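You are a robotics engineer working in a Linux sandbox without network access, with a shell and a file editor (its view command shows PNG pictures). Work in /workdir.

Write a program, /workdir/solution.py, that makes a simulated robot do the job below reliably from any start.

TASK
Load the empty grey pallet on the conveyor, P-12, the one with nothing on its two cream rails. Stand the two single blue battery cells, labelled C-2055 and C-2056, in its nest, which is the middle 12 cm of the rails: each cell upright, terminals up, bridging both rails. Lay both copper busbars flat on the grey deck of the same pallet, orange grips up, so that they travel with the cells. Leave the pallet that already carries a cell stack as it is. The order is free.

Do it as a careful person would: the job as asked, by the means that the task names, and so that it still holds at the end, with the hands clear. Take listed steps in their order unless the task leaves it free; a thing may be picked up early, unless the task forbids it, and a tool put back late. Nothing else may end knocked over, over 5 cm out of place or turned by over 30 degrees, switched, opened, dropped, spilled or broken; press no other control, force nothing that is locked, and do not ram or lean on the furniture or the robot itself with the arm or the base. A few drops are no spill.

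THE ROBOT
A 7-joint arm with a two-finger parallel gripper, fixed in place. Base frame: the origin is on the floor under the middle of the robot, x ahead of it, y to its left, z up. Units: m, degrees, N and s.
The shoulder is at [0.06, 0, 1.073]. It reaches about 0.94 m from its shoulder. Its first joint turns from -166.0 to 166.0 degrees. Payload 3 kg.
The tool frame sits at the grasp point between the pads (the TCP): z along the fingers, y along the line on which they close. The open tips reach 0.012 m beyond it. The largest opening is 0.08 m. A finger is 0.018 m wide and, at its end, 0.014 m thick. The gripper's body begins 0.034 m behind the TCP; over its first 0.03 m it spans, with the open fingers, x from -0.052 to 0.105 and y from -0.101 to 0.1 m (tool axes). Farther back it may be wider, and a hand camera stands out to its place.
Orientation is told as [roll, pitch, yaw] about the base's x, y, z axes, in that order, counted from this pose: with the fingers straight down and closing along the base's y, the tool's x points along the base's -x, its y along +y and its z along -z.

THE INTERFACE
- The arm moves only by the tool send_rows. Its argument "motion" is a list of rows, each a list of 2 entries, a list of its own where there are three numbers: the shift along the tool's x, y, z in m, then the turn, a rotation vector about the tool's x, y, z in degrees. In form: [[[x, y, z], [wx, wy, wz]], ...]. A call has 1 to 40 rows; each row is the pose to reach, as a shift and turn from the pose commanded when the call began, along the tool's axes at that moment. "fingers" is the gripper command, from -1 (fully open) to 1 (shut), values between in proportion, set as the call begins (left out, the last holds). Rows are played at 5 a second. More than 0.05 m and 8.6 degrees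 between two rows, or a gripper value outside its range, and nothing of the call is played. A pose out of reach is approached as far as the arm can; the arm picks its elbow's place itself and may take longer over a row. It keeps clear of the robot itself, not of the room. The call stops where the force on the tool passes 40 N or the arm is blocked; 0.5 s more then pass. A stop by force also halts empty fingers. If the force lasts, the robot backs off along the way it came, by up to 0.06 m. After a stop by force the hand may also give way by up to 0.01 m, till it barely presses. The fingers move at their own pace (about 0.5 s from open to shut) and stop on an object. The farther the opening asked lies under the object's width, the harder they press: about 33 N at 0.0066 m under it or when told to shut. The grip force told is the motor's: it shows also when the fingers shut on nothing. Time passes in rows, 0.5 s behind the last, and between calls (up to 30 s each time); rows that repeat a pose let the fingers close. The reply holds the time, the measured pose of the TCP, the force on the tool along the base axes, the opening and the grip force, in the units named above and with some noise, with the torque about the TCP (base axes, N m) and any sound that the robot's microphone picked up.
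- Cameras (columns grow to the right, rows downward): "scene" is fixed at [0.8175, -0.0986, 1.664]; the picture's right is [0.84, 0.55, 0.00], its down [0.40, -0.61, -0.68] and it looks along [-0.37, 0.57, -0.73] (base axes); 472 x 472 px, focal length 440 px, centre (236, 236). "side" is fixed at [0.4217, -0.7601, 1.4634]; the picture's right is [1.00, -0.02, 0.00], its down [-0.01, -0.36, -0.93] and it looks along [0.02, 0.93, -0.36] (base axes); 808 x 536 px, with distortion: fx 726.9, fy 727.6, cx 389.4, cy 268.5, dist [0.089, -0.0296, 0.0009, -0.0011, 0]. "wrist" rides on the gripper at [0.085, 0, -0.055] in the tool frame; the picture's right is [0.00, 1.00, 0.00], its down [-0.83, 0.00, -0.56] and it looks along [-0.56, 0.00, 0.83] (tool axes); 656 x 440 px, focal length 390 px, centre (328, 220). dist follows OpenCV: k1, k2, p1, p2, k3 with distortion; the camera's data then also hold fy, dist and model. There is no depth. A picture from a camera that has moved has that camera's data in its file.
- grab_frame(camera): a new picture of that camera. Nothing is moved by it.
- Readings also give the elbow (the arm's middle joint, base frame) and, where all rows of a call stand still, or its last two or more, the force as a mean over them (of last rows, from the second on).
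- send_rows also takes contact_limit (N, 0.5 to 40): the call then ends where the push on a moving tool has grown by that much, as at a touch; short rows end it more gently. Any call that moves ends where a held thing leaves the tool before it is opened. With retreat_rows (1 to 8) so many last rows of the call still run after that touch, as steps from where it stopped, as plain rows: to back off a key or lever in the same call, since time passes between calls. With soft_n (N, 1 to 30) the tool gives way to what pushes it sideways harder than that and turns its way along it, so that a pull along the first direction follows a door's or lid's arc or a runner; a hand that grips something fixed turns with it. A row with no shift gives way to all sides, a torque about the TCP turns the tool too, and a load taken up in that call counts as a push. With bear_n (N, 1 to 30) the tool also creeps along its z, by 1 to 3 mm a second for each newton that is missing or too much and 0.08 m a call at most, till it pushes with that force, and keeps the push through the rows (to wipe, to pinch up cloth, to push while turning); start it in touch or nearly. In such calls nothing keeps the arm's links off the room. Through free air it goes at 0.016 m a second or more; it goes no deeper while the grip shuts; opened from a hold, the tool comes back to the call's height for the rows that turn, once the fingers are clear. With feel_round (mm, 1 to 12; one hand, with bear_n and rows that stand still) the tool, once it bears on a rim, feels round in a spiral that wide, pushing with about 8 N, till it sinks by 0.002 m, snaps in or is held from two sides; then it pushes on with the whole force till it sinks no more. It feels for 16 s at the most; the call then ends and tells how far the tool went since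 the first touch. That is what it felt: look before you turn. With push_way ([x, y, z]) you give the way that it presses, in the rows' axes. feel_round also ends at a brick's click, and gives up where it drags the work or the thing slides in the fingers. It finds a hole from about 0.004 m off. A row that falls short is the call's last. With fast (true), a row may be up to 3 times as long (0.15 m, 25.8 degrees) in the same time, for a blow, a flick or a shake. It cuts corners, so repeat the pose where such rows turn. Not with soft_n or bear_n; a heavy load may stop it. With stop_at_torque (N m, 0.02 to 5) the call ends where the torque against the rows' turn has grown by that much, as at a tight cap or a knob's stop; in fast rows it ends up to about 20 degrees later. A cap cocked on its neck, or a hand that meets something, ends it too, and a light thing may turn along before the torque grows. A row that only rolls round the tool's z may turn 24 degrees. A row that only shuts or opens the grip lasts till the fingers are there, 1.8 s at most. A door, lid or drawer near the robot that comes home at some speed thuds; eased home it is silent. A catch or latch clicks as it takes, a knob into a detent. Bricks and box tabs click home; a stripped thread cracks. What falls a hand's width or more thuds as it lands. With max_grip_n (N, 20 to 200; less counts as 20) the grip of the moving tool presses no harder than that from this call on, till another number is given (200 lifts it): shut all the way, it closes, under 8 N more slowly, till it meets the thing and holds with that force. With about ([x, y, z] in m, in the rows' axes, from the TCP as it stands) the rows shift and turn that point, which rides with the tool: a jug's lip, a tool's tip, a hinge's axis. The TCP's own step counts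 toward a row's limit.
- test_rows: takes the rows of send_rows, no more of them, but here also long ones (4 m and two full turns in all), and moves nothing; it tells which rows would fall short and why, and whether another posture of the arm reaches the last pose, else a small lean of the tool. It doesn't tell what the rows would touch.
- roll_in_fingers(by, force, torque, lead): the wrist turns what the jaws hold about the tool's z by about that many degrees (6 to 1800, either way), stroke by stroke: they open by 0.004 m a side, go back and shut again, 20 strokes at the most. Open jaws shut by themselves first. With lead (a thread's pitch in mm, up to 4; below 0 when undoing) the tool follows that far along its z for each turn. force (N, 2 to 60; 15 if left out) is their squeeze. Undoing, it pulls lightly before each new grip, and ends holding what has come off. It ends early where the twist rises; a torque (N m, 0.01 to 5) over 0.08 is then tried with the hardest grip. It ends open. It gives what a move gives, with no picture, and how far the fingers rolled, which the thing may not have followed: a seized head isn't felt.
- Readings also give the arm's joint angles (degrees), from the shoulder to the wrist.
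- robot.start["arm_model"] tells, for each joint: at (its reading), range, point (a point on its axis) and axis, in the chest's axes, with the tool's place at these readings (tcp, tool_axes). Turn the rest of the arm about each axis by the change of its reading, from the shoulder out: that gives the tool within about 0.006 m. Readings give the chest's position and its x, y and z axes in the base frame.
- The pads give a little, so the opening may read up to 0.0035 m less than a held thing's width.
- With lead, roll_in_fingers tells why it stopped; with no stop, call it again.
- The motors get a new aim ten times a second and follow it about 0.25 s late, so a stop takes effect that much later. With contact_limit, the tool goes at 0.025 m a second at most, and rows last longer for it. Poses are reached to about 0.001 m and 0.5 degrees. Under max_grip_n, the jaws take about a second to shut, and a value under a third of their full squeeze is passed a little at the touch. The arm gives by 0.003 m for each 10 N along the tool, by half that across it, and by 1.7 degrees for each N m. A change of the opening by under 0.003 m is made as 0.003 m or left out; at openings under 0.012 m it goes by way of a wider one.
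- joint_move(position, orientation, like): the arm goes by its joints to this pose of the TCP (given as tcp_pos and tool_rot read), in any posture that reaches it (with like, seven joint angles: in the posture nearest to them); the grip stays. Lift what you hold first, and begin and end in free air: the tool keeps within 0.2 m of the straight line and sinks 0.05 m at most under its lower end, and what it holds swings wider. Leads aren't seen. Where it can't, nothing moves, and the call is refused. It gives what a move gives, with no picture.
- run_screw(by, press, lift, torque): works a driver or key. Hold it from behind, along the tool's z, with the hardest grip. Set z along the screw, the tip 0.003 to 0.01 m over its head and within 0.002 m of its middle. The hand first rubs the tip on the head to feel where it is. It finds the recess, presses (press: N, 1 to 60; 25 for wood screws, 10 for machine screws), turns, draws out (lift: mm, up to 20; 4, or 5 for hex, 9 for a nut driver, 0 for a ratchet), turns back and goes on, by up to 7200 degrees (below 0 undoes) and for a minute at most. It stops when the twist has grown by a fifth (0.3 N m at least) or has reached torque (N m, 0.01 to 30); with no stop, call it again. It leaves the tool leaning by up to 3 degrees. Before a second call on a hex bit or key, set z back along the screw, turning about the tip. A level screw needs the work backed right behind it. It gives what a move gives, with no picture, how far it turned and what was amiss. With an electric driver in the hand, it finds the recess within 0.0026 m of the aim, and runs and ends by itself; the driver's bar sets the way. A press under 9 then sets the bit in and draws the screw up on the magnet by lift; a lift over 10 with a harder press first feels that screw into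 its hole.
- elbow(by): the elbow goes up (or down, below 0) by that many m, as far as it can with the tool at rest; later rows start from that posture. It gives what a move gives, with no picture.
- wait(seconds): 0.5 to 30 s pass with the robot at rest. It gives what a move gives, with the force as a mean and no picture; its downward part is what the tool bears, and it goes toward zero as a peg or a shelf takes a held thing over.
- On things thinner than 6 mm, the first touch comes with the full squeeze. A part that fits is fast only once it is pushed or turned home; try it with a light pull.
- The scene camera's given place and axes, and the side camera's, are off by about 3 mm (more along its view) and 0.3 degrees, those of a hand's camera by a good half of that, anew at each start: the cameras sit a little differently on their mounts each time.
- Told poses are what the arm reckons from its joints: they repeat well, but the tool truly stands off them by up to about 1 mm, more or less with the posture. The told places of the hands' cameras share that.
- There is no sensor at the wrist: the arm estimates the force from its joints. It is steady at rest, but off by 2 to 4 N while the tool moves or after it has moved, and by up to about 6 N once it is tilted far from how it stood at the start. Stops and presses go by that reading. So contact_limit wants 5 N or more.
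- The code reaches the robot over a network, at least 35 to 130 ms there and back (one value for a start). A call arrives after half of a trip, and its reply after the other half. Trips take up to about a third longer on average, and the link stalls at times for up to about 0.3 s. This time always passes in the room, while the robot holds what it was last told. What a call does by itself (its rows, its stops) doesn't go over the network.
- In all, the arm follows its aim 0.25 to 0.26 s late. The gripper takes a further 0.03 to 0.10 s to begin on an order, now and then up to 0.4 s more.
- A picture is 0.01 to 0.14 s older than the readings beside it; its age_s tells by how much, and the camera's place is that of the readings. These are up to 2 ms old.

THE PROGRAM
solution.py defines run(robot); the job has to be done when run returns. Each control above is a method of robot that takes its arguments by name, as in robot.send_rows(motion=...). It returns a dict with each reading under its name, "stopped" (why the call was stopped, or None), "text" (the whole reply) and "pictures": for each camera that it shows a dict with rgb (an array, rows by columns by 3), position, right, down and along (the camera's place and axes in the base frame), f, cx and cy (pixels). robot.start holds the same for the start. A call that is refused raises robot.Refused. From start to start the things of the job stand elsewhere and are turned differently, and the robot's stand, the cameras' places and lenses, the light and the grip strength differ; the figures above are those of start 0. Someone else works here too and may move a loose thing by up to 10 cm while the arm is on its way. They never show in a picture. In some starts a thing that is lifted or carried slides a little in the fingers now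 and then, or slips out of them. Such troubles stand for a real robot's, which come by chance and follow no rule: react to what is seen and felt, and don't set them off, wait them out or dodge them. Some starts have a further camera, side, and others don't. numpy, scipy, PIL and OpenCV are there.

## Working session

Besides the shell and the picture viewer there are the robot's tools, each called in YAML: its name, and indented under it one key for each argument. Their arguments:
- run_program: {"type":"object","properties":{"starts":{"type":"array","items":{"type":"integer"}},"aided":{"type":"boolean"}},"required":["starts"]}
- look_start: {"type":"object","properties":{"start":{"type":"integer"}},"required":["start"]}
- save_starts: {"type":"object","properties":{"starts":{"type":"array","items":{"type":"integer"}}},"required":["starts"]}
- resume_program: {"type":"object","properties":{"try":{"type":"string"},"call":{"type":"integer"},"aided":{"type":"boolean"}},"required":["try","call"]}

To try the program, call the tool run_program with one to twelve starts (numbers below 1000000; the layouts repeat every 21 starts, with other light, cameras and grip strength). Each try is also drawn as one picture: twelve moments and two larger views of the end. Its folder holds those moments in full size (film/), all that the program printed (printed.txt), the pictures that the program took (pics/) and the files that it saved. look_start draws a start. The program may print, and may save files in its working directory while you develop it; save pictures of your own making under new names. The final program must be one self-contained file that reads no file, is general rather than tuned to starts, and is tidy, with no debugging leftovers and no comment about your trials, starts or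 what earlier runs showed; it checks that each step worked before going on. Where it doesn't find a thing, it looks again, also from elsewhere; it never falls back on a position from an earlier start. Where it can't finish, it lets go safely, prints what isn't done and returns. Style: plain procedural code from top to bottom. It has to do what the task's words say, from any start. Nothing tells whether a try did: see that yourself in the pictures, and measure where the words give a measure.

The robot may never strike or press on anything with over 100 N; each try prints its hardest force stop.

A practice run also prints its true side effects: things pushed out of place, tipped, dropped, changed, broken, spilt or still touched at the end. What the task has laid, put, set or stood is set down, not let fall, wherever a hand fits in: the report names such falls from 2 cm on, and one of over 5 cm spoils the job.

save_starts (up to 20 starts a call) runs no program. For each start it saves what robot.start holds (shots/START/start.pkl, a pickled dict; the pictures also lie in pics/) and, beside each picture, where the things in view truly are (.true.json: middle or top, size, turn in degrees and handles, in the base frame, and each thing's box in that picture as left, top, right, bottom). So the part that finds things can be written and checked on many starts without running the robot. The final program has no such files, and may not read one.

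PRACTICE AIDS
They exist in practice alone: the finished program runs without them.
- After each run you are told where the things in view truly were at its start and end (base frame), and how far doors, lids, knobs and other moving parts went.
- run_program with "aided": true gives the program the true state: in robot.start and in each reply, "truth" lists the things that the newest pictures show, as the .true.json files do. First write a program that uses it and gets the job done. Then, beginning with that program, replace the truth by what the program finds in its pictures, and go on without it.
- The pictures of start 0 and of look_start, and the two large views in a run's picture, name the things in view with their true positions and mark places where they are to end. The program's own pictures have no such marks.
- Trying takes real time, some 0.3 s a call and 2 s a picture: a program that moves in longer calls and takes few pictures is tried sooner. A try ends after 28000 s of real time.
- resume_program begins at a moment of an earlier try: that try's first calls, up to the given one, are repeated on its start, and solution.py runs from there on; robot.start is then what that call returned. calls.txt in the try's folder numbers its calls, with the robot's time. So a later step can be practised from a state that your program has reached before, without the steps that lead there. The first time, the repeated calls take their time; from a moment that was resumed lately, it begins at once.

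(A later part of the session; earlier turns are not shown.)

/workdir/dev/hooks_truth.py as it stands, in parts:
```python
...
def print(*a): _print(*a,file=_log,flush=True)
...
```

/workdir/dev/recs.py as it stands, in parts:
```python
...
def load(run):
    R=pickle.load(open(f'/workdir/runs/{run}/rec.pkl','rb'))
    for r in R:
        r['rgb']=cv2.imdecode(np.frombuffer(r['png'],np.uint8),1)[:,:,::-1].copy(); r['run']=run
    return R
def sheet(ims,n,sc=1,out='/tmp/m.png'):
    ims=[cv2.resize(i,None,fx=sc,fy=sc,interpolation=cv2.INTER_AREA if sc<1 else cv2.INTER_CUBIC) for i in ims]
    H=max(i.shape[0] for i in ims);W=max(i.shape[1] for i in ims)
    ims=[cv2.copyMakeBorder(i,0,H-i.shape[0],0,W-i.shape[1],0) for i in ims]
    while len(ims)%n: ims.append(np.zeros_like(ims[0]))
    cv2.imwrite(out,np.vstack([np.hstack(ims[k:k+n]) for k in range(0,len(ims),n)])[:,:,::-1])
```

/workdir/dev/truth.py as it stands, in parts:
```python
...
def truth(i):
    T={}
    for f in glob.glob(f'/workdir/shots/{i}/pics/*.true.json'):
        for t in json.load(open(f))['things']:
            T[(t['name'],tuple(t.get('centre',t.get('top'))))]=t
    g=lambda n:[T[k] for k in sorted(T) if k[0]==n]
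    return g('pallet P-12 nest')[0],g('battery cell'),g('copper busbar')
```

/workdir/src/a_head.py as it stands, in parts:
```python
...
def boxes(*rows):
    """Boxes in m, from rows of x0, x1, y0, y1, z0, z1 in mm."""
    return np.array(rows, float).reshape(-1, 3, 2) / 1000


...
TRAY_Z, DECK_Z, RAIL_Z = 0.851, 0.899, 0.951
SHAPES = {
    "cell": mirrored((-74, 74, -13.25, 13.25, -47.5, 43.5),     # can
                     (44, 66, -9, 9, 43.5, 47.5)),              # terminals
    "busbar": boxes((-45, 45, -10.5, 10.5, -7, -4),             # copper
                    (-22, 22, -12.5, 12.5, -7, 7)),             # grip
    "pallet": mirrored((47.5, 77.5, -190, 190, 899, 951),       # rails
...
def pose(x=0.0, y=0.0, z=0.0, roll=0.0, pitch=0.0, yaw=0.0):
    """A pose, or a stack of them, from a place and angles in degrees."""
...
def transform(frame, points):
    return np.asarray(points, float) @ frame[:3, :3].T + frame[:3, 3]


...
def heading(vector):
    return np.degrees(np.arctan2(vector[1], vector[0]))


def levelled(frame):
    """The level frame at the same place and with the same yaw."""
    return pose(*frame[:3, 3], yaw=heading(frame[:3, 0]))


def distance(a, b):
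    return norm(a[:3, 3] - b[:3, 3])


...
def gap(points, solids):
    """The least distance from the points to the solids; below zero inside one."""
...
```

```bash
cd /workdir && cat src/d_motion.py src/e_job.py dev/hooks_truth.py dev/recs.py dev/truth.py dev/cam.py; ls dev runs | head -120
```

```text
# -------------------------------------------------------------------- motion

def hand_pose(job):
    return pose(*job["reply"]["tcp_pos"], *job["reply"]["tool_rot"])


def follow(job, path, **options):
    """Move the hand through the poses. False if the robot stopped on the way."""
    path = path + path[-1:]
    for first in range(0, len(path), 22):
        steps = inv(hand_pose(job)) @ np.array(path[first:first + 22])
        turns = Rotation.from_matrix(steps[:, :3, :3]).as_rotvec(degrees=True)
        motion = np.stack([steps[:, :3, 3], turns], 1) * TOOL_AXES
        job["reply"] = job["robot"].send_rows(motion=motion.tolist(), **options)
        if job["reply"]["stopped"]:
            return False
    return True


def through(job, waypoints, step=0.04, **options):
    path = [hand_pose(job)]
    for waypoint in waypoints:
        path += between(path[-1], waypoint, step)
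    return follow(job, path[1:], **options)


def set_fingers(job, opening, force=200):
    """Open or shut the fingers where the hand stands; gives the opening reached."""
    job["reply"] = job["robot"].send_rows(motion=[[[0, 0, 0], [0, 0, 0]]] * 3,
                                          fingers=1 - opening / 0.04, max_grip_n=force)
    return job["reply"]["opening"]


def holds(job, width):
    return abs(job["reply"]["opening"] - width) < 0.004 and job["reply"]["finger_force"] > 8


def route(job, goal, thing=None, held=None):
    """Waypoints up, across and down to the goal, as high as what is in the way needs."""
    start = hand_pose(job)
    points = skin(hand_shape(0.08 if held is None else job["reply"]["opening"]))
    if held is not None:
        points = np.vstack([points, transform(held, skin(SHAPES[thing["kind"]]))])
    solids = station(job) + obstacles(job, thing)
    for height in np.arange(max(start[2, 3], goal[2, 3]), 1.35, 0.01):
        first, last = (drawn_in(raised(end, height - end[2, 3])) for end in (start, goal))
        if all(gap(transform(hand, points), solids) > 0.014 for hand in [first, *between(first, last, 0.02)]):
            break
    return [raised(start, np.clip(first[2, 3] - start[2, 3], 0, 0.03)), first, last, goal]


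def travel(job, goal):
    """Take the empty hand to the goal, opening it once it has risen clear."""
    waypoints = route(job, drawn_in(goal))
    if distance(hand_pose(job), waypoints[1]) > 0.005 and not through(job, waypoints[:2], 0.015):
        return False
    return through(job, waypoints[2:], fingers=-1)


def lower(job, goal, tolerance, step=0.005, force=10):
    """Go gently to the goal, stopping at a touch. False if that comes too early."""
    for _ in range(2):
        through(job, [goal], step, contact_limit=force)
        if distance(hand_pose(job), goal) < tolerance:
            return True
    return False


def tidy_elbow(job):
    """Bring the elbow back over the arm if it has swung out to the side."""
    joints, hand = job["reply"]["joint angles"], hand_pose(job)
    if abs(joints[2]) > 30:
        like = [heading(hand[:3, 3] - SHOULDER), 0, 0, joints[3], 0, joints[5], -wrist_turn(hand)]
        try:
            job["reply"] = job["robot"].joint_move(position=list(job["reply"]["tcp_pos"]),
                                                   orientation=list(job["reply"]["tool_rot"]), like=like)
        except job["robot"].Refused:
            pass


# ------------------------------------------------------------------- the job

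def survey(job):
    """Look over the pallet and the tray and list the things there."""
    found = []
    for view, support, region in VIEWS:
        if not travel(job, job["pallet"] @ view):
            continue
        picture = wrist_picture(job)
        for thing in find_things(job, picture, support, region):
            if all(distance(thing["pose"], other["pose"]) > 0.015 for other in found):
                found.append(thing)
        if len(found) == 4:
            break
    job["things"] = found


def approach(job, thing, plan):
    """Look at the thing from close by, plan anew and bring the open fingers down around it."""
    if not travel(job, raised(plan["pick"], HOVER[thing["kind"]])):
        return None
    seen = measure(job, wrist_picture(job), thing)
    if seen is None:
        print(f"the {thing['kind']} is no longer where it was seen")
        return None
    thing["pose"] = seen
    plan = plan_step(job, thing)
    if not plan:
        return None
    above = raised(plan["pick"], HOVER[thing["kind"]])
    if not through(job, route(job, drawn_in(above)), fingers=1 - plan["opening"] / 0.04):
        return None
    if not (lower(job, raised(plan["pick"], 0.035), 0.004) and lower(job, plan["pick"], 0.004)):
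        print(f"the hand met something on its way down to the {thing['kind']}")
        return None
    return plan


def check_hold(job, thing, plan, held):
    """The thing's pose in the hand as it is now, or None if it has slipped out."""
    if not holds(job, plan["width"]):
        print(f"the {thing['kind']} is not in the fingers")
        return None
    return measure_held(job, wrist_picture(job), thing, held)


def set_down(job, goal, held):
    """Lower the held thing till it rests at the goal; if it lands too high, try beside it."""
    for shift in (0, 0.003, -0.003):
        hand = pose(*(shift * job["pallet"][:3, 0])) @ goal @ inv(held)
        through(job, [raised(hand, 0.015)], 0.01)
        if lower(job, raised(hand, -0.012), 0.016, step=0.002, force=8) or job["reply"]["finger_force"] < 8:
            return


def carry(job, thing, plan):
    """Take the thing that the fingers are around and set it down at the plan's goal."""
    origin, goal = thing["pose"], plan["goal"]
    set_fingers(job, 0)
    held = check_hold(job, thing, plan, plan["held"])
    if held is None or abs(held[0, 3] - plan["held"][0, 3]) > 0.008:
        return
    through(job, route(job, raised(goal @ inv(held), 0.025), thing, held)[:2], 0.02)
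    held = check_hold(job, thing, plan, held)
    if held is None:
        return
    if distance(held, plan["held"]) > 0.01:
        print(f"the {thing['kind']} slid in the fingers: setting it back to take it anew")
        goal = pose(*origin[:3, 3]) @ pose(*-(plan["pick"] @ plan["held"])[:3, 3]) @ plan["pick"] @ plan["held"]
        through(job, [raised(goal @ inv(held), 0.025)], 0.02)
    else:
        through(job, route(job, raised(goal @ inv(held), 0.025), thing, held), 0.03)
        held = check_hold(job, thing, plan, held)
        if held is None:
            return
    set_down(job, goal, held)
    thing["pose"] = hand_pose(job) @ held


def pivot(job, thing, plan):
    """Pinch the fallen thing that the fingers are beside and turn it along the plan's arc."""
    through(job, [plan["pinch"]], 0.003)
    set_fingers(job, 0, force=25)
    if holds(job, plan["width"]):
        through(job, plan["arc"], 0.008)
    else:
        print(f"the fallen {thing['kind']} is not in the fingers")


def run(robot):
    job = {"robot": robot, "reply": robot.start, "things": []}
    job["pallet"] = find_pallet(job)
    for _ in range(20):
        survey(job)
        tidy_elbow(job)
        thing, plan = choose_step(job)
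        if not thing:
            break
        plan = approach(job, thing, plan)
        if plan:
            (pivot if "arc" in plan else carry)(job, thing, plan)
            set_fingers(job, plan["opening"])
            through(job, [raised(hand_pose(job), 0.03), drawn_in(raised(hand_pose(job), 0.06))], 0.015)
    print("in place:", sum(in_place(job, thing) for thing in job["things"]))

# ---- development: perception replaced by the truth, pictures and truth recorded
import pickle
VIEWS=[(pose(-0.045,-0.02,1.17),RAIL_Z,(-0.15,0.15,-0.25,0.25)),(pose(-0.18,-0.57,1.151),TRAY_Z,(-0.3,0.3,-0.9,-0.3))]
_log=open('log.txt','w'); _print=print; _rec=[]
def print(*a): _print(*a,file=_log,flush=True)
_NAMES={'battery cell':'cell','copper busbar':'busbar'}
def wrist_picture(job):
    import inspect
    q=job['robot'].grab_frame(camera='wrist'); p=dict(q['pictures']['wrist']); p['truth']=q['truth']
    rec={k:v for k,v in p.items() if k!='rgb'}; rec['png']=cv2.imencode('.png',p['rgb'][:,:,::-1])[1].tobytes()
    rec.update(tag=inspect.stack()[1].function,hand=hand_pose(job),opening=job['reply']['opening'],pallet=job.get('pallet'),t=job['reply']['t'],joints=job['reply']['joint angles'])
    _rec.append(rec); pickle.dump(_rec,open('rec.pkl','wb'))
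    print('pic',len(_rec)-1,rec['tag'],job['reply']['t'],np.round(job['reply']['joint angles']).astype(int).tolist())
    return p
def _things(p): return [{'kind':_NAMES[t['name']],'pose':pose(*t['centre'],roll=t['tilt'] if t['tilt']>20 else 0,yaw=t['yaw'])} for t in p['truth'] if t['name'] in _NAMES]
def find_pallet(job):
    n=[t for t in job['robot'].start['truth'] if t['name']=='pallet P-12 nest'][0]
    return pose(*n['top'][:2],0,yaw=n['yaw'])
def find_things(job,p,support,region):
    L=[]
    for t in _things(p):
        x,y=(inv(job['pallet'])@t['pose'])[:2,3]
        if region[0]<x<region[1] and region[2]<y<region[3]: L.append(t)
    return L
def measure(job,p,thing):
    L=[t for t in _things(p) if t['kind']==thing['kind'] and distance(t['pose'],thing['pose'])<0.015]
    return L[0]['pose'] if L else None
def measure_held(job,p,thing,held):
    L=[t for t in _things(p) if t['kind']==thing['kind'] and distance(t['pose'],hand_pose(job))<0.06]
    h=held.copy(); _rec[-1]['held']=held; _rec[-1]['kind']=thing['kind']
    if L: h[:3,3]=(inv(hand_pose(job))@min(L,key=lambda t:distance(t['pose'],hand_pose(job)))['pose'])[:3,3]*(1,0,1)
    print('   held',((h[:3,3]-held[:3,3])*1000).round(1))
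    return h
_follow=follow
def follow(job,path,**o):
    ok=_follow(job,path,**o); h=hand_pose(job)
    e=(h[:3,3]-path[-1][:3,3])*1000
    if not ok or norm(e)>2.5: print('   follow',ok,e.round(1),(job['reply']['stopped'] or '')[:60],((inv(job['pallet'])@h)[:3,3]*1000).round(),job['reply']['contact_force'],o)
    return ok
_plan_direct=plan_direct
def plan_direct(job,thing): return _plan_direct(job,thing) if attitude(thing)=='upright' else None
_tidy=tidy_elbow
def tidy_elbow(job):
    a=job['reply']['joint angles']; _tidy(job)
    if a is not job['reply']['joint angles']: print('   elbow',a,job['reply']['joint angles'],job['reply']['stopped'])
_run=run
def run(robot):
    _run(robot); _print(open('log.txt').read().splitlines()[-1])
import pickle,cv2,numpy as np
def load(run):
    R=pickle.load(open(f'/workdir/runs/{run}/rec.pkl','rb'))
    for r in R:
        r['rgb']=cv2.imdecode(np.frombuffer(r['png'],np.uint8),1)[:,:,::-1].copy(); r['run']=run
    return R
def sheet(ims,n,sc=1,out='/tmp/m.png'):
    ims=[cv2.resize(i,None,fx=sc,fy=sc,interpolation=cv2.INTER_AREA if sc<1 else cv2.INTER_CUBIC) for i in ims]
    H=max(i.shape[0] for i in ims);W=max(i.shape[1] for i in ims)
    ims=[cv2.copyMakeBorder(i,0,H-i.shape[0],0,W-i.shape[1],0) for i in ims]
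    while len(ims)%n: ims.append(np.zeros_like(ims[0]))
    cv2.imwrite(out,np.vstack([np.hstack(ims[k:k+n]) for k in range(0,len(ims),n)])[:,:,::-1])
import json,glob,numpy as np
def truth(i):
    T={}
    for f in glob.glob(f'/workdir/shots/{i}/pics/*.true.json'):
        for t in json.load(open(f))['things']:
            T[(t['name'],tuple(t.get('centre',t.get('top'))))]=t
    g=lambda n:[T[k] for k in sorted(T) if k[0]==n]
    return g('pallet P-12 nest')[0],g('battery cell'),g('copper busbar')
import json,cv2,numpy as np
def load(f):
    c=json.load(open(f.replace('.png','.json')))
    c={k:(np.array(v) if isinstance(v,list) else v) for k,v in c.items()}
    c['rgb']=cv2.imread(f)[:,:,::-1].copy(); return c
def proj(c,P):
    d=np.asarray(P,float)-c['position']; z=d@c['along']; x=d@c['right']/z; y=d@c['down']/z
    if 'dist' in c:
        k1,k2,p1,p2,k3=c['dist']; r=x*x+y*y; g=1+r*(k1+r*(k2+r*k3))
        x,y=x*g+2*p1*x*y+p2*(r+2*x*x), y*g+p1*(r+2*y*y)+2*p2*x*y
    return np.stack([c['cx']+c['f']*x,c['cy']+c.get('fy',c['f'])*y],-1)
def ray(c,u,v): 
    d=c['along']+c['right']*(u-c['cx'])/c['f']+c['down']*(v-c['cy'])/c['f']; return d/np.linalg.norm(d)
def tri(obs):
    A=np.zeros((3,3));b=np.zeros(3)
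    for c,u,v in obs:
        d=ray(c,u,v);M=np.eye(3)-np.outer(d,d);A+=M;b+=M@c['position']
    p=np.linalg.solve(A,b); return p,[ (proj(c,p)-[u,v]).round(1) for c,u,v in obs]
def ortho(c,o,ea,eb,ra,rb,res,grid=0.02):
    a=np.arange(ra[0],ra[1],res);b=np.arange(rb[0],rb[1],res)
    P=np.array(o)+a[None,:,None]*np.array(ea)+b[:,None,None]*np.array(eb)
    uv=proj(c,P).astype(np.float32)-0.5
    im=cv2.remap(c['rgb'],uv[...,0],uv[...,1],cv2.INTER_CUBIC)[:,:,::-1].copy()
    if grid:
        ov=im.copy()
        for t in np.arange(-1,1,grid):
            x=int(round((t-ra[0])/res));y=int(round((t-rb[0])/res))
            cv2.line(ov,(x,0),(x,9999),(0,255,0),1);cv2.line(ov,(0,y),(9999,y),(0,255,0),1)
            cv2.putText(im,'%d'%round(t*1000),(x,10),0,0.35,(0,255,255),1);cv2.putText(im,'%d'%round(t*1000),(0,y),0,0.35,(0,255,255),1)
        im=cv2.addWeighted(im,.75,ov,.25,0)
    return im
dev:
base.py
cam.py
e1.py
e10.py
e11.py
e2.py
e3.py
e4.py
e5.py
e6.py
e7.py
e8.py
e9.py
h6.py
hooks_truth.py
mont.py
plan_test.py
plan_test0.py
recs.py
truth.py

runs:
003_start19
004_start19
005_start19
006_start19
007_start0
007_start11
007_start18
007_start2
007_start20
007_start21
007_start23
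007_start4
008_start0
008_start18
008_start23
008_start25
008_start27
008_start30
008_start32
008_start33
008_start36
008_start39
008_start40
008_start41
009_start39
010_start39
011_start39
012_start39
013_start39
014_start39
015_start39
016_start39
017_start39
018_start0
019_start0
020_start3
020_start5
021_start1
021_start10
021_start12
021_start13
021_start14
021_start15
021_start16
021_start17
021_start6
021_start7
021_start8
021_start9
```

```bash
cd /workdir && cat > /tmp/a.py <<'E'
import sys; sys.path.insert(0,'dev')
from recs import *
R=load('021_start15')
print([(i,r['tag']) for i,r in enumerate(R)])
sheet([r['rgb'] for r in R[:12]],3,0.8)
print(R[0]['truth'])
E
python /tmp/a.py
```

```text
[(0, 'survey'), (1, 'survey'), (2, 'approach'), (3, 'check_hold'), (4, 'survey'), (5, 'survey'), (6, 'approach'), (7, 'check_hold'), (8, 'check_hold'), (9, 'check_hold'), (10, 'survey'), (11, 'survey'), (12, 'approach'), (13, 'check_hold'), (14, 'check_hold'), (15, 'survey'), (16, 'survey'), (17, 'approach'), (18, 'check_hold'), (19, 'check_hold'), (20, 'check_hold'), (21, 'survey'), (22, 'survey'), (23, 'approach'), (24, 'check_hold'), (25, 'check_hold'), (26, 'check_hold'), (27, 'survey'), (28, 'survey')]
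[{'name': 'copper busbar', 'centre': [0.762, 0.043, 0.859], 'size': [0.09, 0.025, 0.014], 'yaw': 124.0, 'tilt': 4, 'foot_top_z': [0.851, 0.868]}, {'name': 'workpiece pallet', 'centre': [0.339, 0.59, 0.916], 'size': [0.248, 0.446, 0.094], 'yaw': 45.0, 'tilt': 0, 'foot_top_z': [0.869, 0.963]}, {'name': 'copper busbar', 'centre': [0.884, 0.112, 0.859], 'size': [0.09, 0.025, 0.014], 'yaw': 178.0, 'tilt': 1, 'foot_top_z': [0.851, 0.866]}, {'name': 'battery cell', 'centre': [0.803, 0.181, 0.9], 'size': [0.148, 0.026, 0.095], 'yaw': -160.0, 'tilt': 1, 'foot_top_z': [0.851, 0.949]}, {'name': 'pallet P-12 nest', 'top': [0.332, 0.597, 0.951], 'size': [0.155, 0.126], 'yaw': 45.0}, {'name': 'battery cell', 'centre': [0.668, 0.296, 0.9], 'size': [0.148, 0.026, 0.095], 'yaw': 14.0, 'tilt': 1, 'foot_top_z': [0.851, 0.948]}]
```

View /tmp/m.png

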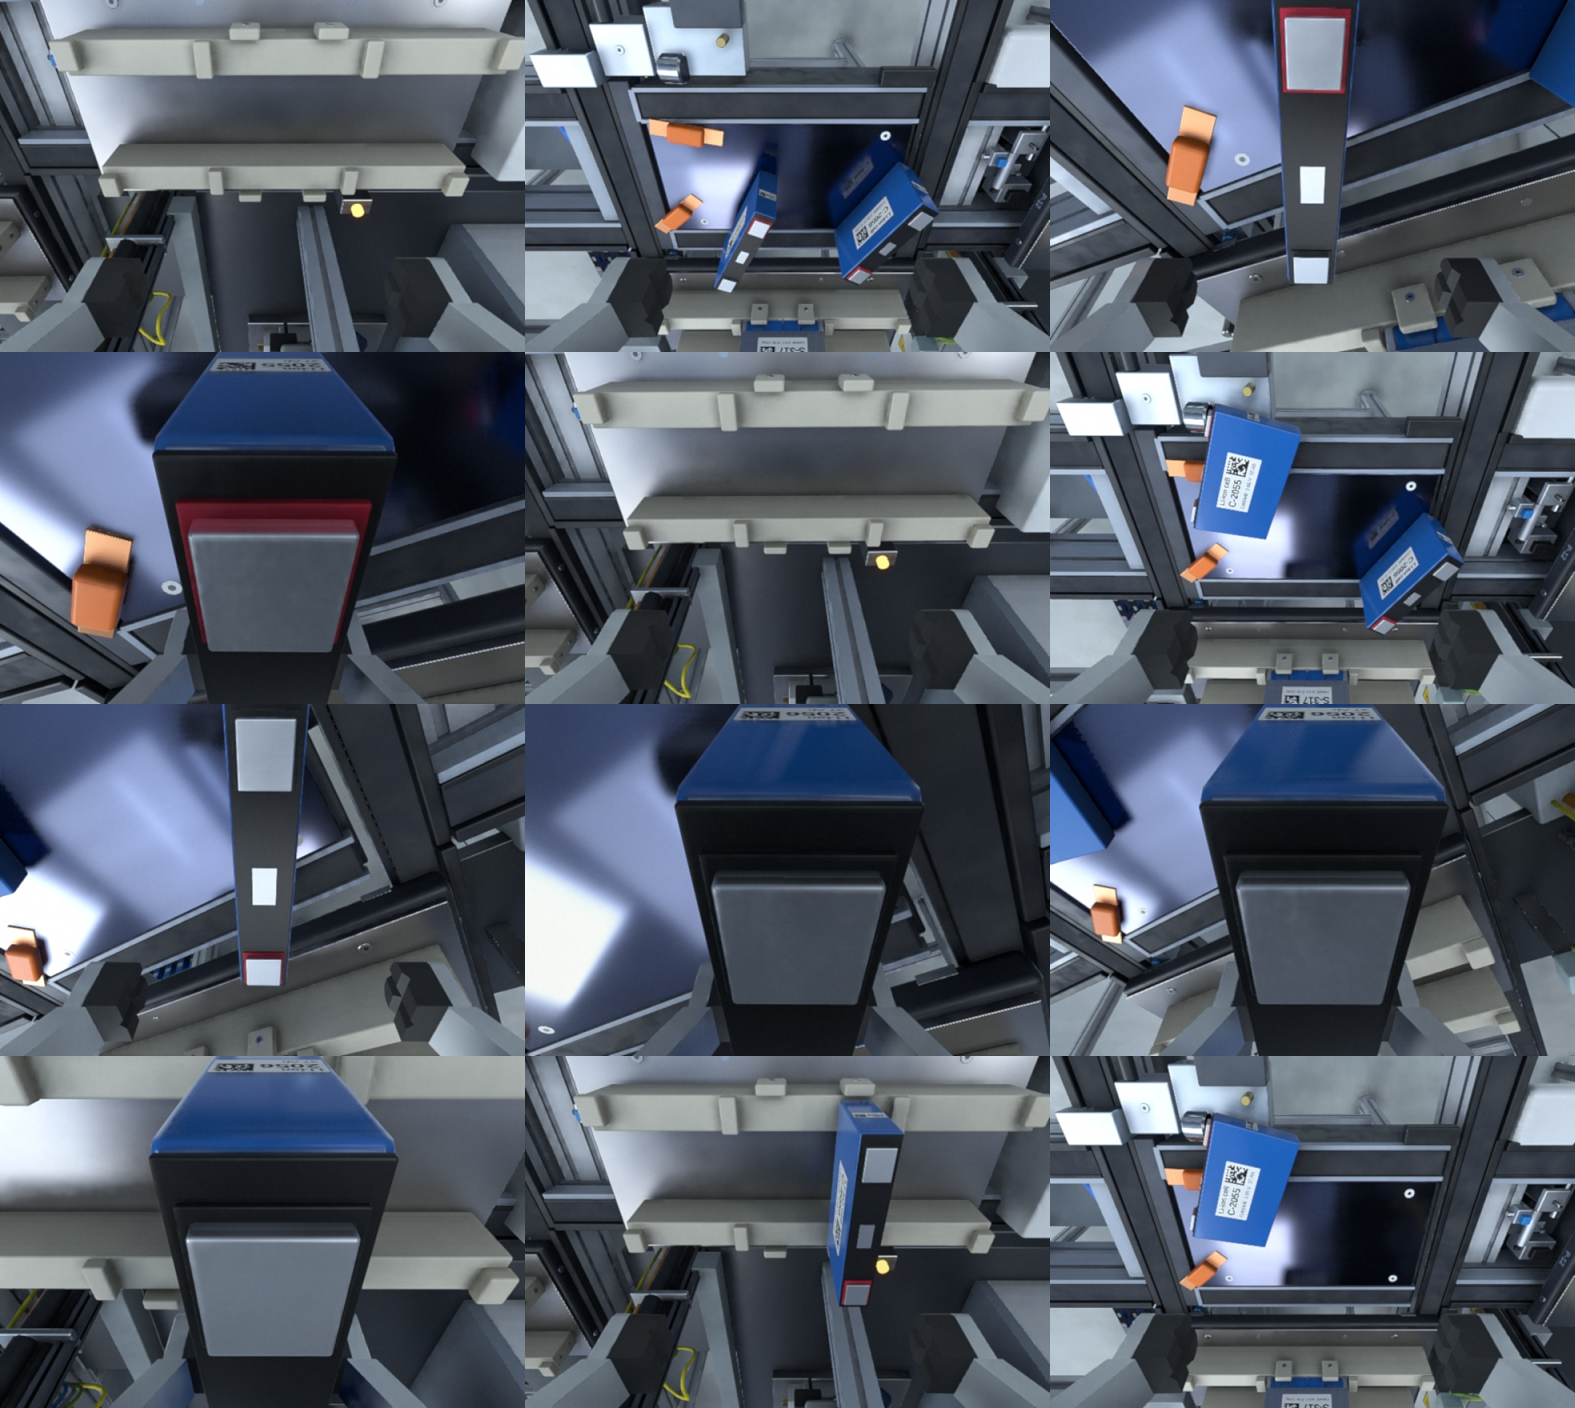

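```bash
cd /workdir && cat > /tmp/a.py <<'E'
import sys,pickle; sys.path.insert(0,'dev')
from recs import *
from truth import *
ims=[]
for i in range(20):
    s=pickle.load(open(f'shots/{i}/start.pkl','rb')); ims.append(s['pictures']['scene']['rgb'])
    n=truth(i)[0]; print(i,n['top'],n['yaw'],np.round(s['pictures']['scene']['position'],2),round(s['pictures']['scene']['f']),s['pictures']['scene']['rgb'].shape,[k for k in s['pictures']], 'dist' in s['pictures']['scene'], 'dist' in s['pictures']['wrist'],round(s['pictures']['wrist']['f']))
sheet(ims,5,0.8)
E
python /tmp/a.py
```

```text
0 [0.262, 0.738, 0.951] 45.0 [ 0.82 -0.1   1.66] 440 (472, 472, 3) ['scene', 'wrist', 'side'] False False 390
1 [0.757, 0.237, 0.951] 0.0 [ 0.78 -0.75  1.7 ] 434 (472, 472, 3) ['scene', 'wrist', 'side'] False False 390
2 [0.297, 0.703, 0.951] 45.0 [-0.36  0.57  1.65] 393 (472, 472, 3) ['scene', 'wrist', 'side'] False False 390
3 [0.297, 0.774, 0.951] 45.0 [0.97 0.34 1.88] 403 (472, 472, 3) ['scene', 'wrist', 'side'] False False 390
4 [0.757, 0.337, 0.951] 0.0 [ 1.12 -0.35  1.76] 441 (472, 472, 3) ['scene', 'wrist', 'side'] False False 390
5 [0.332, 0.668, 0.951] 45.0 [1.2  0.29 1.68] 434 (472, 472, 3) ['scene', 'wrist', 'side'] False False 390
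6 [0.757, 0.287, 0.951] 0.0 [ 0.72 -0.84  1.57] 452 (472, 472, 3) ['scene', 'wrist', 'side'] False False 390
7 [0.332, 0.738, 0.951] 45.0 [1.24 0.24 1.61] 464 (472, 472, 3) ['scene', 'wrist', 'side'] False False 390
8 [0.297, 0.703, 0.951] 45.0 [0.04 0.88 1.85] 395 (472, 472, 3) ['scene', 'wrist', 'side'] False False 390
9 [0.332, 0.526, 0.951] 45.0 [1.32 0.31 1.53] 412 (472, 472, 3) ['scene', 'wrist', 'side'] False False 390
10 [0.297, 0.703, 0.951] 45.0 [0.86 0.04 1.76] 443 (472, 472, 3) ['scene', 'wrist', 'side'] False False 390
11 [0.297, 0.703, 0.951] 45.0 [ 1.23 -0.14  1.92] 625 (472, 472, 3) ['scene', 'wrist', 'side'] False False 390
12 [0.332, 0.526, 0.951] 45.0 [1.07 0.27 1.81] 464 (472, 472, 3) ['scene', 'wrist', 'side'] False False 390
13 [0.757, 0.237, 0.951] 0.0 [ 0.68 -0.62  1.83] 430 (472, 472, 3) ['scene', 'wrist', 'side'] False False 390
14 [0.332, 0.738, 0.951] 45.0 [ 0.98 -0.11  1.54] 454 (472, 472, 3) ['scene', 'wrist', 'side'] False False 390
15 [0.332, 0.597, 0.951] 45.0 [0.94 0.01 1.85] 402 (472, 472, 3) ['scene', 'wrist', 'side'] False False 390
16 [0.707, 0.287, 0.951] 0.0 [ 0.58 -0.58  1.86] 433 (472, 472, 3) ['scene', 'wrist', 'side'] False False 390
17 [0.332, 0.738, 0.951] 45.0 [-0.08  1.1   1.59] 480 (472, 472, 3) ['scene', 'wrist', 'side'] False False 390
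18 [0.332, 0.597, 0.951] 45.0 [ 0.25 -0.38  1.67] 455 (472, 472, 3) ['scene', 'wrist', 'side'] False False 390
19 [0.707, 0.287, 0.951] 0.0 [ 0.82 -1.12  1.67] 648 (472, 472, 3) ['scene', 'wrist', 'side'] False False 390
```

View /tmp/m.png

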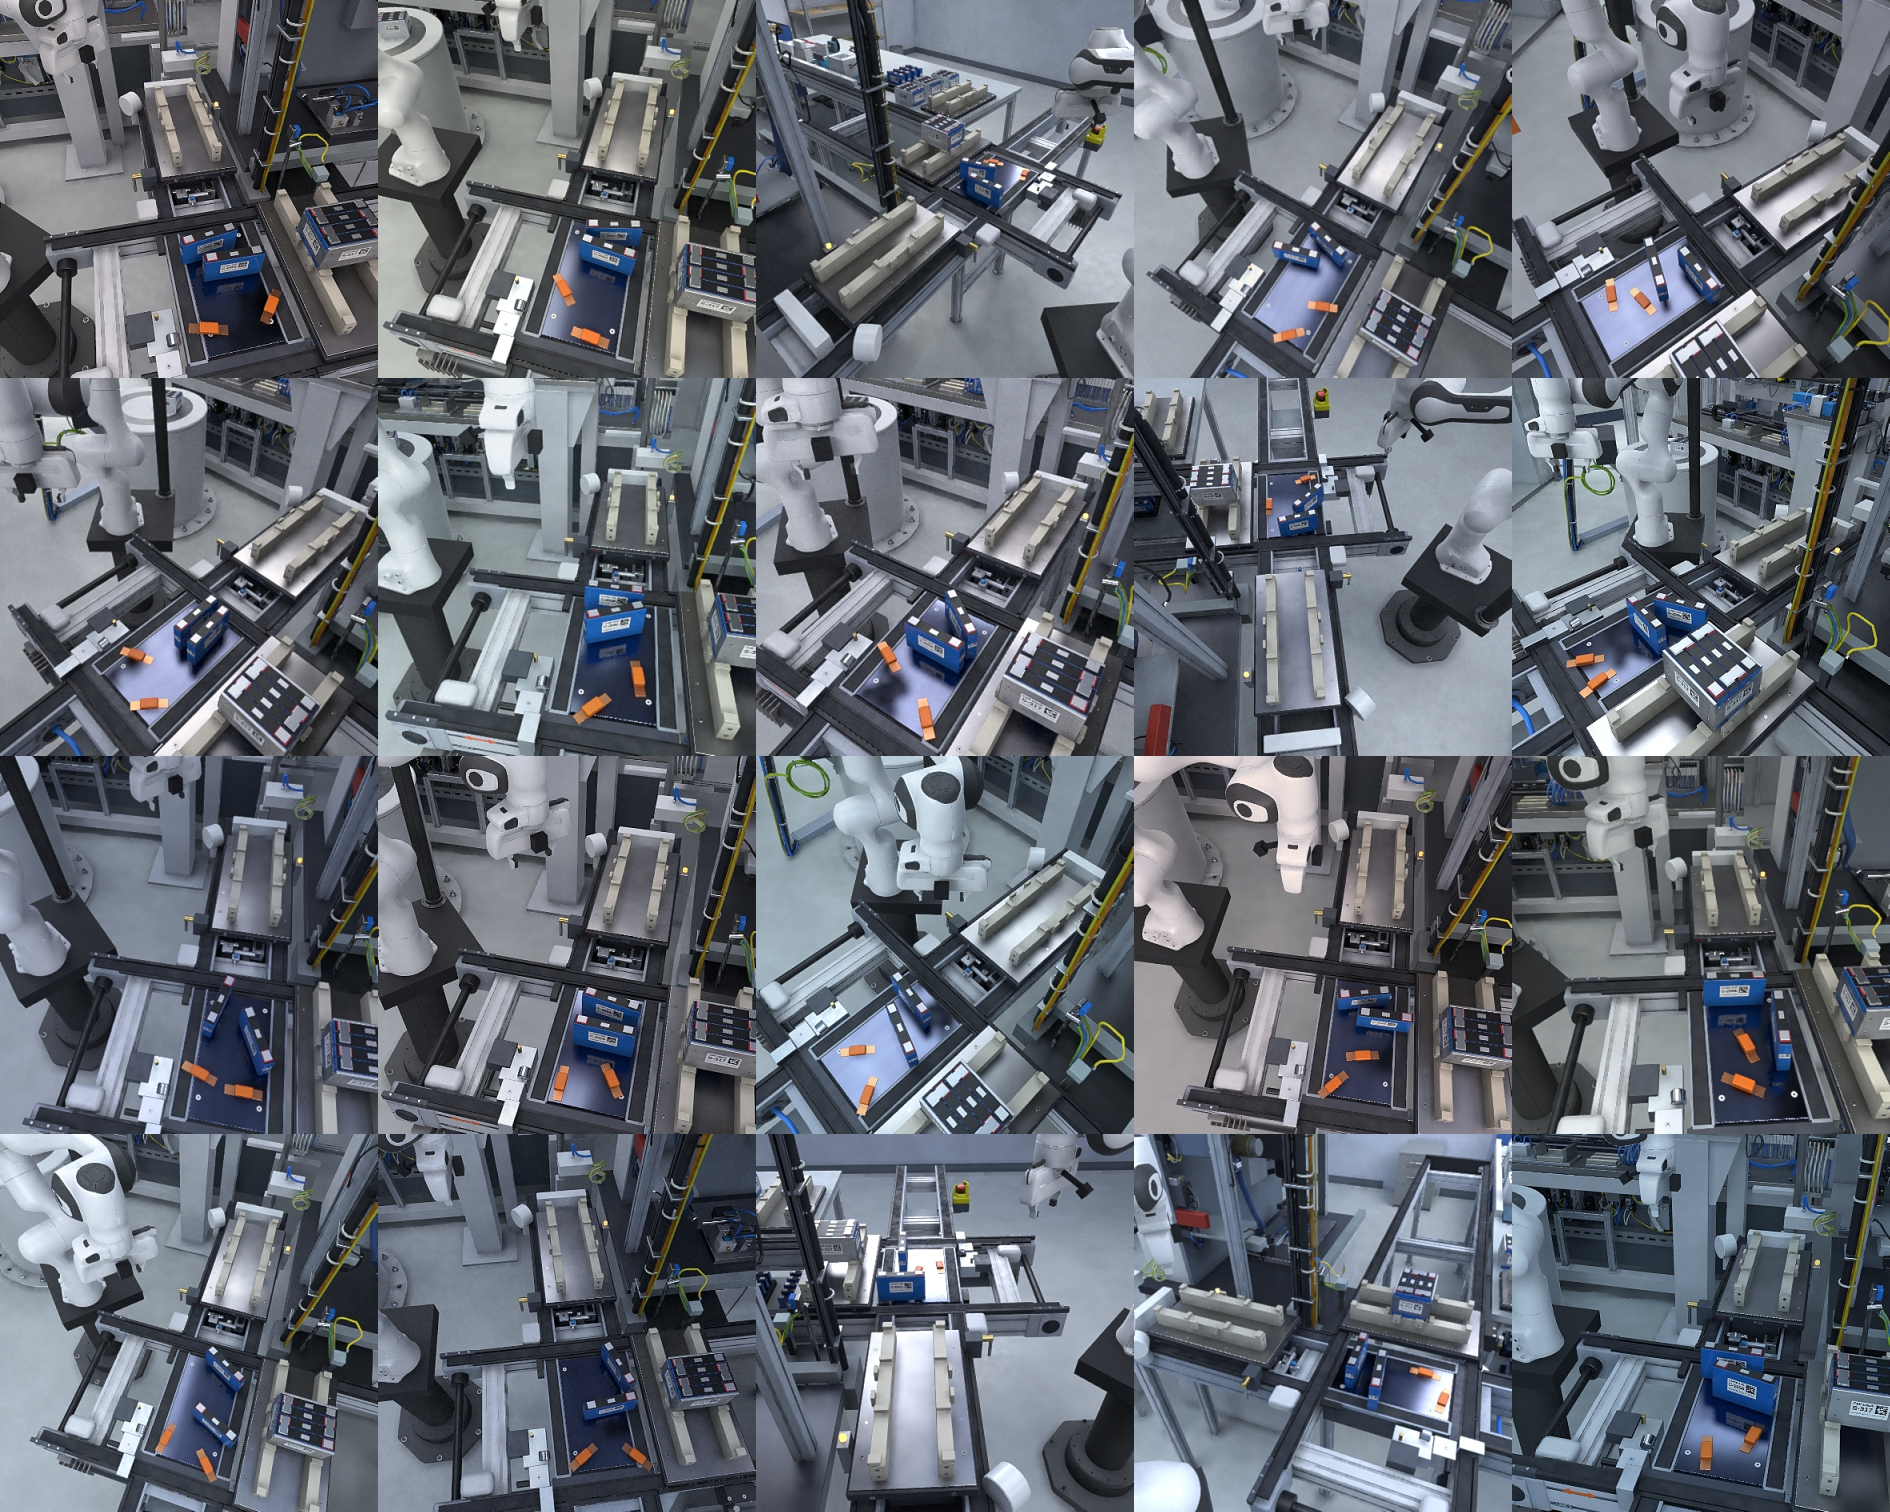

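```bash
cd /workdir && cat > src/b_vision.py <<'E'
# -------------------------------------------------------------------- vision

def outline(spacing, *parts):
    """A model for the cameras: points along the edges of a thing's coloured faces.

    A part is some boxes, those of their faces that have its colour ("x" is the
    low side, "X" the high one), and how much lighter and warmer it is expected
    to be than what surrounds it. Each point gets a row of its place, the way
    out of the face, a normal that has to face the camera for the edge to show,
    one that has to face away from it, and the expected contrast.
    """
    normals = dict(zip("xyzXYZ", np.vstack([-np.eye(3), np.eye(3)])))
    every = np.vstack([shape for shape, _, _ in parts])
    rows = []
    for shape, faces, contrast in parts:
        for box, face, side in product(shape, faces, normals):
            front, beside = normals[face], normals[side]
            if front @ beside:
                continue
            along = np.abs(np.cross(front, beside))
            half = (box[:, 1] - box[:, 0]) / 2
            count = max(2, round(2 * half @ along / spacing))
            for share in (np.arange(count) + 0.5) / count * 2 - 1:
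                point = box.mean(1) + half * (front + beside + share * along)
                out, back = (front + beside, beside) if side in faces else (beside, -front)
                beyond = point + 0.0005 * (front + beside)
                if gap(beyond[None], [(np.eye(4), every)]) > 0:
                    rows.append([*point, *out, *front, *back, *contrast])
    return np.array(rows, np.float32)


ALL = "xyzXYZ"
MODELS = {
    "cell": outline(0.012, (SHAPES["cell"][1:2], "xyzXY", (0, -2)),
                    (boxes((-35, 35, -13.25, 13.25, -13, 23)), "yY", (0.7, 1)),
                    (boxes((-67, -44, -9.5, 9.5, 43.5, 47.5), (44, 67, -9.5, 9.5, 43.5, 47.5),
                           (-10, 10, -5.25, 5.25, 43, 43.5)), "Z", (1.5, 0))),
    "busbar": outline(0.008, (SHAPES["busbar"], ALL, (0, 1.5))),
    "pallet": outline(0.025, (SHAPES["pallet"], ALL, (0, 8))),
}


def make_view(picture):
    """A picture as layers of lightness, warmth and free depth, with its projection."""
    rgb = cv2.GaussianBlur(picture["rgb"].astype(np.float32), (0, 0), 0.7) + 12
    layers = np.dstack([np.log(rgb.mean(2)), np.log(rgb[..., 0] / rgb[..., 2]), np.full_like(rgb[..., 0], 9)])
    eye, axes = np.array(picture["position"]), np.array([picture[key] for key in ("right", "down", "along")])
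    lens = np.array([[picture["f"], 0, picture["cx"] - 0.5], [0, picture["f"], picture["cy"] - 0.5], [0, 0, 1]])
    return {"layers": layers, "eye": eye, "f": picture["f"], "matrix": lens @ np.c_[axes, -axes @ eye]}


def screened(view, solids, margin=0.002):
    """The view with all that lies behind these solids marked as hidden."""
    height, width = view["layers"].shape[:2]
    v, u = np.mgrid[1.5:height:4, 1.5:width:4]
    rays = np.dstack([u, v, np.ones_like(u)]) @ inv(view["matrix"][:, :3]).T
    depth = np.full(u.shape, 9, np.float32)
    for frame, shape in solids:
        origin, ways = transform(inv(frame), view["eye"]), rays @ frame[:3, :3]
        for box in shape + (-margin, margin):
            hits = (box - origin[:, None]) / ways[..., None]
            near, far = hits.min(-1).max(-1), hits.max(-1).min(-1)
            depth = np.where((0 < near) & (near < far), np.minimum(depth, near), depth)
    layers = view["layers"].copy()
    depth = cv2.resize(depth, (width, height), interpolation=cv2.INTER_NEAREST)
    layers[..., 2] = np.minimum(layers[..., 2], depth)
    return dict(view, layers=layers)


def sample(view, projected):
    """The layers at projected points, given as (pose, 3, point); all zero outside the picture."""
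    depth = np.maximum(projected[:, 2], 1e-4)
    return cv2.remap(view["layers"], projected[:, 0] / depth, projected[:, 1] / depth, cv2.INTER_LINEAR)


def fitness(view, model, poses, reach=0.0):
    """How well the model's edges match the view at each pose, from -1 to 1.

    The picture is compared just inside and just outside each edge, this far
    from it or a pixel at least.
    """
    point, out, front, back, contrast = np.split(model, (3, 6, 9, 12), 1)
    eye = np.einsum("nji,nj->ni", poses[:, :3, :3], view["eye"] - poses[:, :3, 3]).astype(np.float32)
    facing = (eye @ front.T > (point * front).sum(1)) & (eye @ back.T < (point * back).sum(1))
    matrix = (view["matrix"] @ poses).astype(np.float32)
    edge = matrix[..., :3] @ point.T + matrix[..., 3:]
    step = matrix[..., :3] @ out.T * np.maximum(np.float32(reach), edge[:, 2:] / np.float32(view["f"]))
    inside, outside = sample(view, edge - step), sample(view, edge + step)
    shown = facing & (edge[:, 2] < np.minimum(inside[..., 2], outside[..., 2]))
    change = inside - outside
    match = np.tanh(change[..., 0] * contrast[:, 0] + change[..., 1] * contrast[:, 1])
    return (match * shown).sum(1) / (0.7 * shown.sum(1) + 0.3 * facing.sum(1) + 1)


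def fit(view, model, start, spread, reach=0.004):
    """The best pose near the start, by the cross-entropy method.

    The spread is the start's doubt in its level frame: x, y, z, roll, pitch,
    yaw, and last the distance from the camera.
    """
    random = np.random.default_rng(0)
    level = levelled(start)
    ray = transform(inv(level), view["eye"])
    mean, root = np.zeros(7), np.eye(7)

    def poses(draws):
        values = draws * spread
        place = values[:, :3] + values[:, 6:] * ray / norm(ray)
        return level @ pose(*place.T, *values[:, 3:6].T) @ inv(level) @ start

    for shrink in 0.8 ** np.arange(16):
        draws = mean + random.standard_normal((120, 7)) @ root.T
        scores = fitness(view, model, poses(draws), reach * shrink) - 0.002 * (draws ** 2).sum(1)
        best = draws[np.argsort(scores)[-15:]]
        scatter = 0.6 * (best - mean).T @ (best - mean) / len(best) + 0.25 * root @ root.T
        mean, root = best.mean(0), np.linalg.cholesky(scatter)
    return poses(mean[None])[0]


def sweep(view, model, poses, reach, count):
    """The best few of many poses, no two of them alike."""
    for thinning, keep in ((3, 1500), (1, 300)):
        scores = [fitness(view, model[::thinning], poses[first:first + 2000], reach)
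                  for first in range(0, len(poses), 2000)]
        poses = poses[np.argsort(-np.concatenate(scores))[:keep]]
    best = []
    for candidate in poses:
        if all(distance(candidate, other) > 4 * reach or abs(candidate[:3, 0] @ other[:3, 0]) < 0.95
               for other in best):
            best.append(candidate)
    return best[:count]


E
cat > dev/v.py <<'E'
import sys,time,pickle,glob,os
sys.path.insert(0,'/workdir/dev')
src=lambda *n:''.join(open(f'/workdir/src/{k}.py').read() for k in n)
exec(src('a_head','b_vision'))
from recs import load,sheet
from truth import truth
np.set_printoptions(precision=3,suppress=True,linewidth=170)
RUNS=['020_start3','020_start5']+[f'021_start{i}' for i in (1,6,7,8,9,10,12,13,14,15,16,17)]
NAMES={'battery cell':'cell','copper busbar':'busbar'}
def true_things(r): return [{'kind':NAMES[t['name']],'pose':pose(*t['centre'],roll=t['tilt'] if t['tilt']>20 else 0,yaw=t['yaw']),'tilt':t['tilt']} for t in r['truth'] if t['name'] in NAMES]
def draw(im,view,model,P,col=(0,255,0),sc=1):
    point,out,front,back,c=np.split(model,(3,6,9,12),1)
    eye=transform(inv(P),view['eye']); f=(((eye-point)*front).sum(1)>0)&(((eye-point)*back).sum(1)<0)
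    e=(view['matrix']@P@np.c_[point,np.ones(len(point))].T)
    for (u,v,w) in e.T[f]:
        if w>0.01 and abs(u/w)<3000 and abs(v/w)<3000: cv2.circle(im,(int(((u/w+.5)*sc-.5)*16),int(((v/w+.5)*sc-.5)*16)),14,col,-1,cv2.LINE_AA,4)
    return im
def err(P,T):
    d=inv(levelled(T))@P
    return np.r_[d[:3,3]*1000,(heading(d[:3,0])+90)%180-90]
E
cat > /tmp/a.py <<'E'
exec(open('/workdir/dev/v.py').read())
print(SHAPES['cell']); print({k:len(m) for k,m in MODELS.items()})
x,y,turn=np.meshgrid(np.arange(-0.95,0.95,0.015),np.arange(-0.95,0.95,0.015),np.arange(-90,90,5))
r=np.hypot(x,y); k=(r>0.45)&(r<0.95)
x,y,turn=x[k],y[k],turn[k]
P=pose(x,y,0,yaw=np.degrees(np.arctan2(y,x))+turn); print(len(P))
for i in range(40):
    s=pickle.load(open(f'shots/{i}/start.pkl','rb')); n=truth(i)[0]; T=pose(*n['top'][:2],0,yaw=n['yaw'])
    v=make_view(s['pictures']['scene']); t=time.time()
    e=P[:,:3,3]+(0,0,RAIL_Z); q=e@v['matrix'][:,:3].T+v['matrix'][:,3]; u=q[:,:2]/q[:,2:]
    C=sweep(v,MODELS['pallet'],P[(q[:,2]>0)&(u>0).all(1)&(u<472).all(1)],0.01,5)
    t1=time.time()-t
    F=[fit(v,MODELS['pallet'],c,(0.006,0.01,0,0,0,2,0),0.008) for c in C]
    S=fitness(v,MODELS['pallet'],np.array(F),0.005); o=np.argsort(-S)
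    print(i,'%.1f %.1f'%(t1,time.time()-t),S[o],err(F[o[0]],T).round(1),[int(distance(F[j],T)*1000) for j in o])
E
python /tmp/a.py
```

```text
[[[-0.074  0.074]
  [-0.013  0.013]
  [-0.048  0.043]]

 [[-0.066 -0.044]
  [-0.009  0.009]
  [ 0.043  0.048]]

 [[ 0.044  0.066]
  [-0.009  0.009]
  [ 0.043  0.048]]]
{'cell': 92, 'busbar': 196, 'pallet': 776}
351144
0 1.6 1.9 [0.517 0.51  0.332 0.324 0.28 ] [-8.  -5.9  0.   0.5] [9, 9, 55, 93, 93]
1 2.2 2.6 [0.506 0.505 0.342 0.328 0.279] [-2.3 -3.1  0.   0.2] [3, 3, 45, 69, 89]
2 1.6 1.9 [0.327 0.295 0.273 0.254 0.247] [0.9 2.5 0.  0. ] [2, 388, 590, 276, 289]
3 2.5 2.8 [0.399 0.29  0.266 0.253 0.215] [4.7 2.5 0.  0.2] [5, 275, 69, 103, 64]
4 2.5 2.8 [0.374 0.37  0.334 0.302 0.29 ] [ 1.5 -5.5  0.   0.7] [5, 98, 125, 71, 186]
5 3.1 3.4 [0.432 0.3   0.298 0.282 0.274] [  3.3 -11.4   0.    0.2] [11, 135, 86, 161, 202]
6 2.3 2.6 [0.547 0.546 0.535 0.317 0.309] [ -0.1 -21.8   0.   -0. ] [21, 18, 14, 117, 101]
7 2.7 3.0 [0.439 0.435 0.389 0.303 0.296] [ 11.7 -16.    0.   -0.1] [19, 18, 148, 58, 222]
8 2.4 2.7 [0.685 0.459 0.447 0.446 0.354] [ 3.6 -5.4  0.  -0.4] [6, 74, 64, 64, 119]
9 3.4 3.6 [0.444 0.425 0.407 0.402 0.392] [ 3.2  4.9  0.  -0.3] [5, 526, 30, 163, 66]
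10 2.1 2.4 [0.562 0.562 0.395 0.368 0.336] [ 3.9 10.4  0.   0. ] [11, 10, 68, 78, 65]
11 2.0 2.2 [0.567 0.396 0.372 0.366 0.317] [ 2.5 -4.2  0.   0. ] [4, 43, 71, 51, 200]
12 1.9 2.3 [0.545 0.545 0.468 0.441 0.365] [204.5 127.3   0.   13. ] [240, 287, 227, 238, 269]
13 1.8 2.1 [0.539 0.539 0.529 0.342 0.32 ] [  3.2 -12.    0.   -0.5] [12, 13, 11, 63, 90]
14 1.5 1.7 [0.52  0.513 0.506 0.344 0.289] [  3.2 -15.3   0.    0.2] [15, 13, 11, 78, 60]
15 2.5 2.8 [0.515 0.357 0.343 0.34  0.304] [ -6.8 -17.7   0.    0. ] [18, 223, 236, 48, 89]
16 1.8 2.0 [0.538 0.534 0.395 0.352 0.32 ] [-1.2 -7.5  0.   0.2] [7, 9, 249, 56, 92]
17 1.6 2.0 [0.559 0.368 0.335 0.309 0.288] [4.2 8.6 0.  0. ] [9, 89, 263, 58, 131]
18 1.3 1.6 [0.431 0.431 0.421 0.39  0.323] [ 307.7 -275.6    0.   -68.5] [413, 293, 381, 267, 251]
19 2.2 2.6 [0.5   0.496 0.493 0.361 0.259] [-4.9 17.8  0.   0.1] [18, 21, 23, 40, 146]
20 2.4 2.7 [0.521 0.342 0.338 0.323 0.318] [-3.4 -4.9  0.   0.3] [5, 53, 63, 752, 93]
21 1.7 2.0 [0.508 0.505 0.498 0.33  0.319] [-1.7 11.2  0.   0.4] [11, 13, 16, 88, 121]
22 2.3 2.6 [0.654 0.433 0.422 0.422 0.358] [ 1.8  1.5  0.  -0. ] [2, 64, 69, 69, 120]
23 1.9 2.2 [0.557 0.555 0.389 0.387 0.353] [ 8.5 -3.7  0.  -0.1] [9, 8, 68, 69, 71]
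24 2.0 2.4 [0.561 0.56  0.375 0.354 0.351] [ 5.1 -3.4  0.  -0.3] [6, 6, 62, 99, 79]
25 2.6 2.9 [0.466 0.465 0.31  0.274 0.253] [-3.9  6.6  0.   0.3] [7, 8, 78, 83, 121]
26 3.2 3.6 [0.469 0.345 0.339 0.305 0.291] [ 1.2 -2.8  0.  -0.1] [3, 41, 184, 50, 108]
27 2.4 2.7 [0.391 0.283 0.279 0.239 0.214] [ 0.1 -2.3  0.   0. ] [2, 61, 100, 240, 154]
28 1.8 2.2 [0.49  0.489 0.324 0.299 0.285] [-1.  -0.8  0.   0.4] [1, 0, 68, 99, 81]
29 3.6 3.8 [0.4   0.322 0.304 0.272 0.252] [-2.  -5.9  0.   0.5] [6, 97, 76, 200, 163]
30 3.0 3.4 [0.493 0.485 0.478 0.448 0.316] [227.  313.7   0.   -6.3] [387, 21, 275, 303, 29]
31 2.4 2.8 [0.525 0.523 0.521 0.379 0.331] [ 4.2 -7.4  0.   0.1] [8, 7, 6, 76, 62]
32 2.1 2.4 [0.534 0.532 0.53  0.349 0.336] [ 3.8 -6.7  0.   0.2] [7, 6, 5, 66, 87]
33 2.5 2.9 [0.516 0.515 0.381 0.359 0.306] [1.3 8.  0.  0.4] [8, 9, 57, 82, 89]
34 2.6 2.9 [0.516 0.515 0.355 0.351 0.346] [-2.3 -5.1  0.   0.4] [5, 6, 66, 218, 44]
35 3.1 3.4 [0.446 0.446 0.262 0.261 0.256] [-2.5 -6.7  0.   0.6] [7, 9, 173, 225, 137]
36 3.2 3.5 [0.423 0.401 0.359 0.351 0.28 ] [ 298.1 -115.9    0.    -5.4] [319, 188, 9, 372, 65]
37 2.7 3.1 [0.46  0.454 0.439 0.397 0.353] [132.8 102.8   0.    4.9] [167, 208, 7, 143, 152]
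38 1.6 1.9 [0.5   0.308 0.307 0.306 0.234] [-3.6  0.9  0.  -0.1] [3, 112, 114, 50, 137]
39 2.6 2.9 [0.507 0.505 0.411 0.342 0.325] [ 5.8 -8.   0.  -0.3] [9, 10, 281, 62, 82]
```

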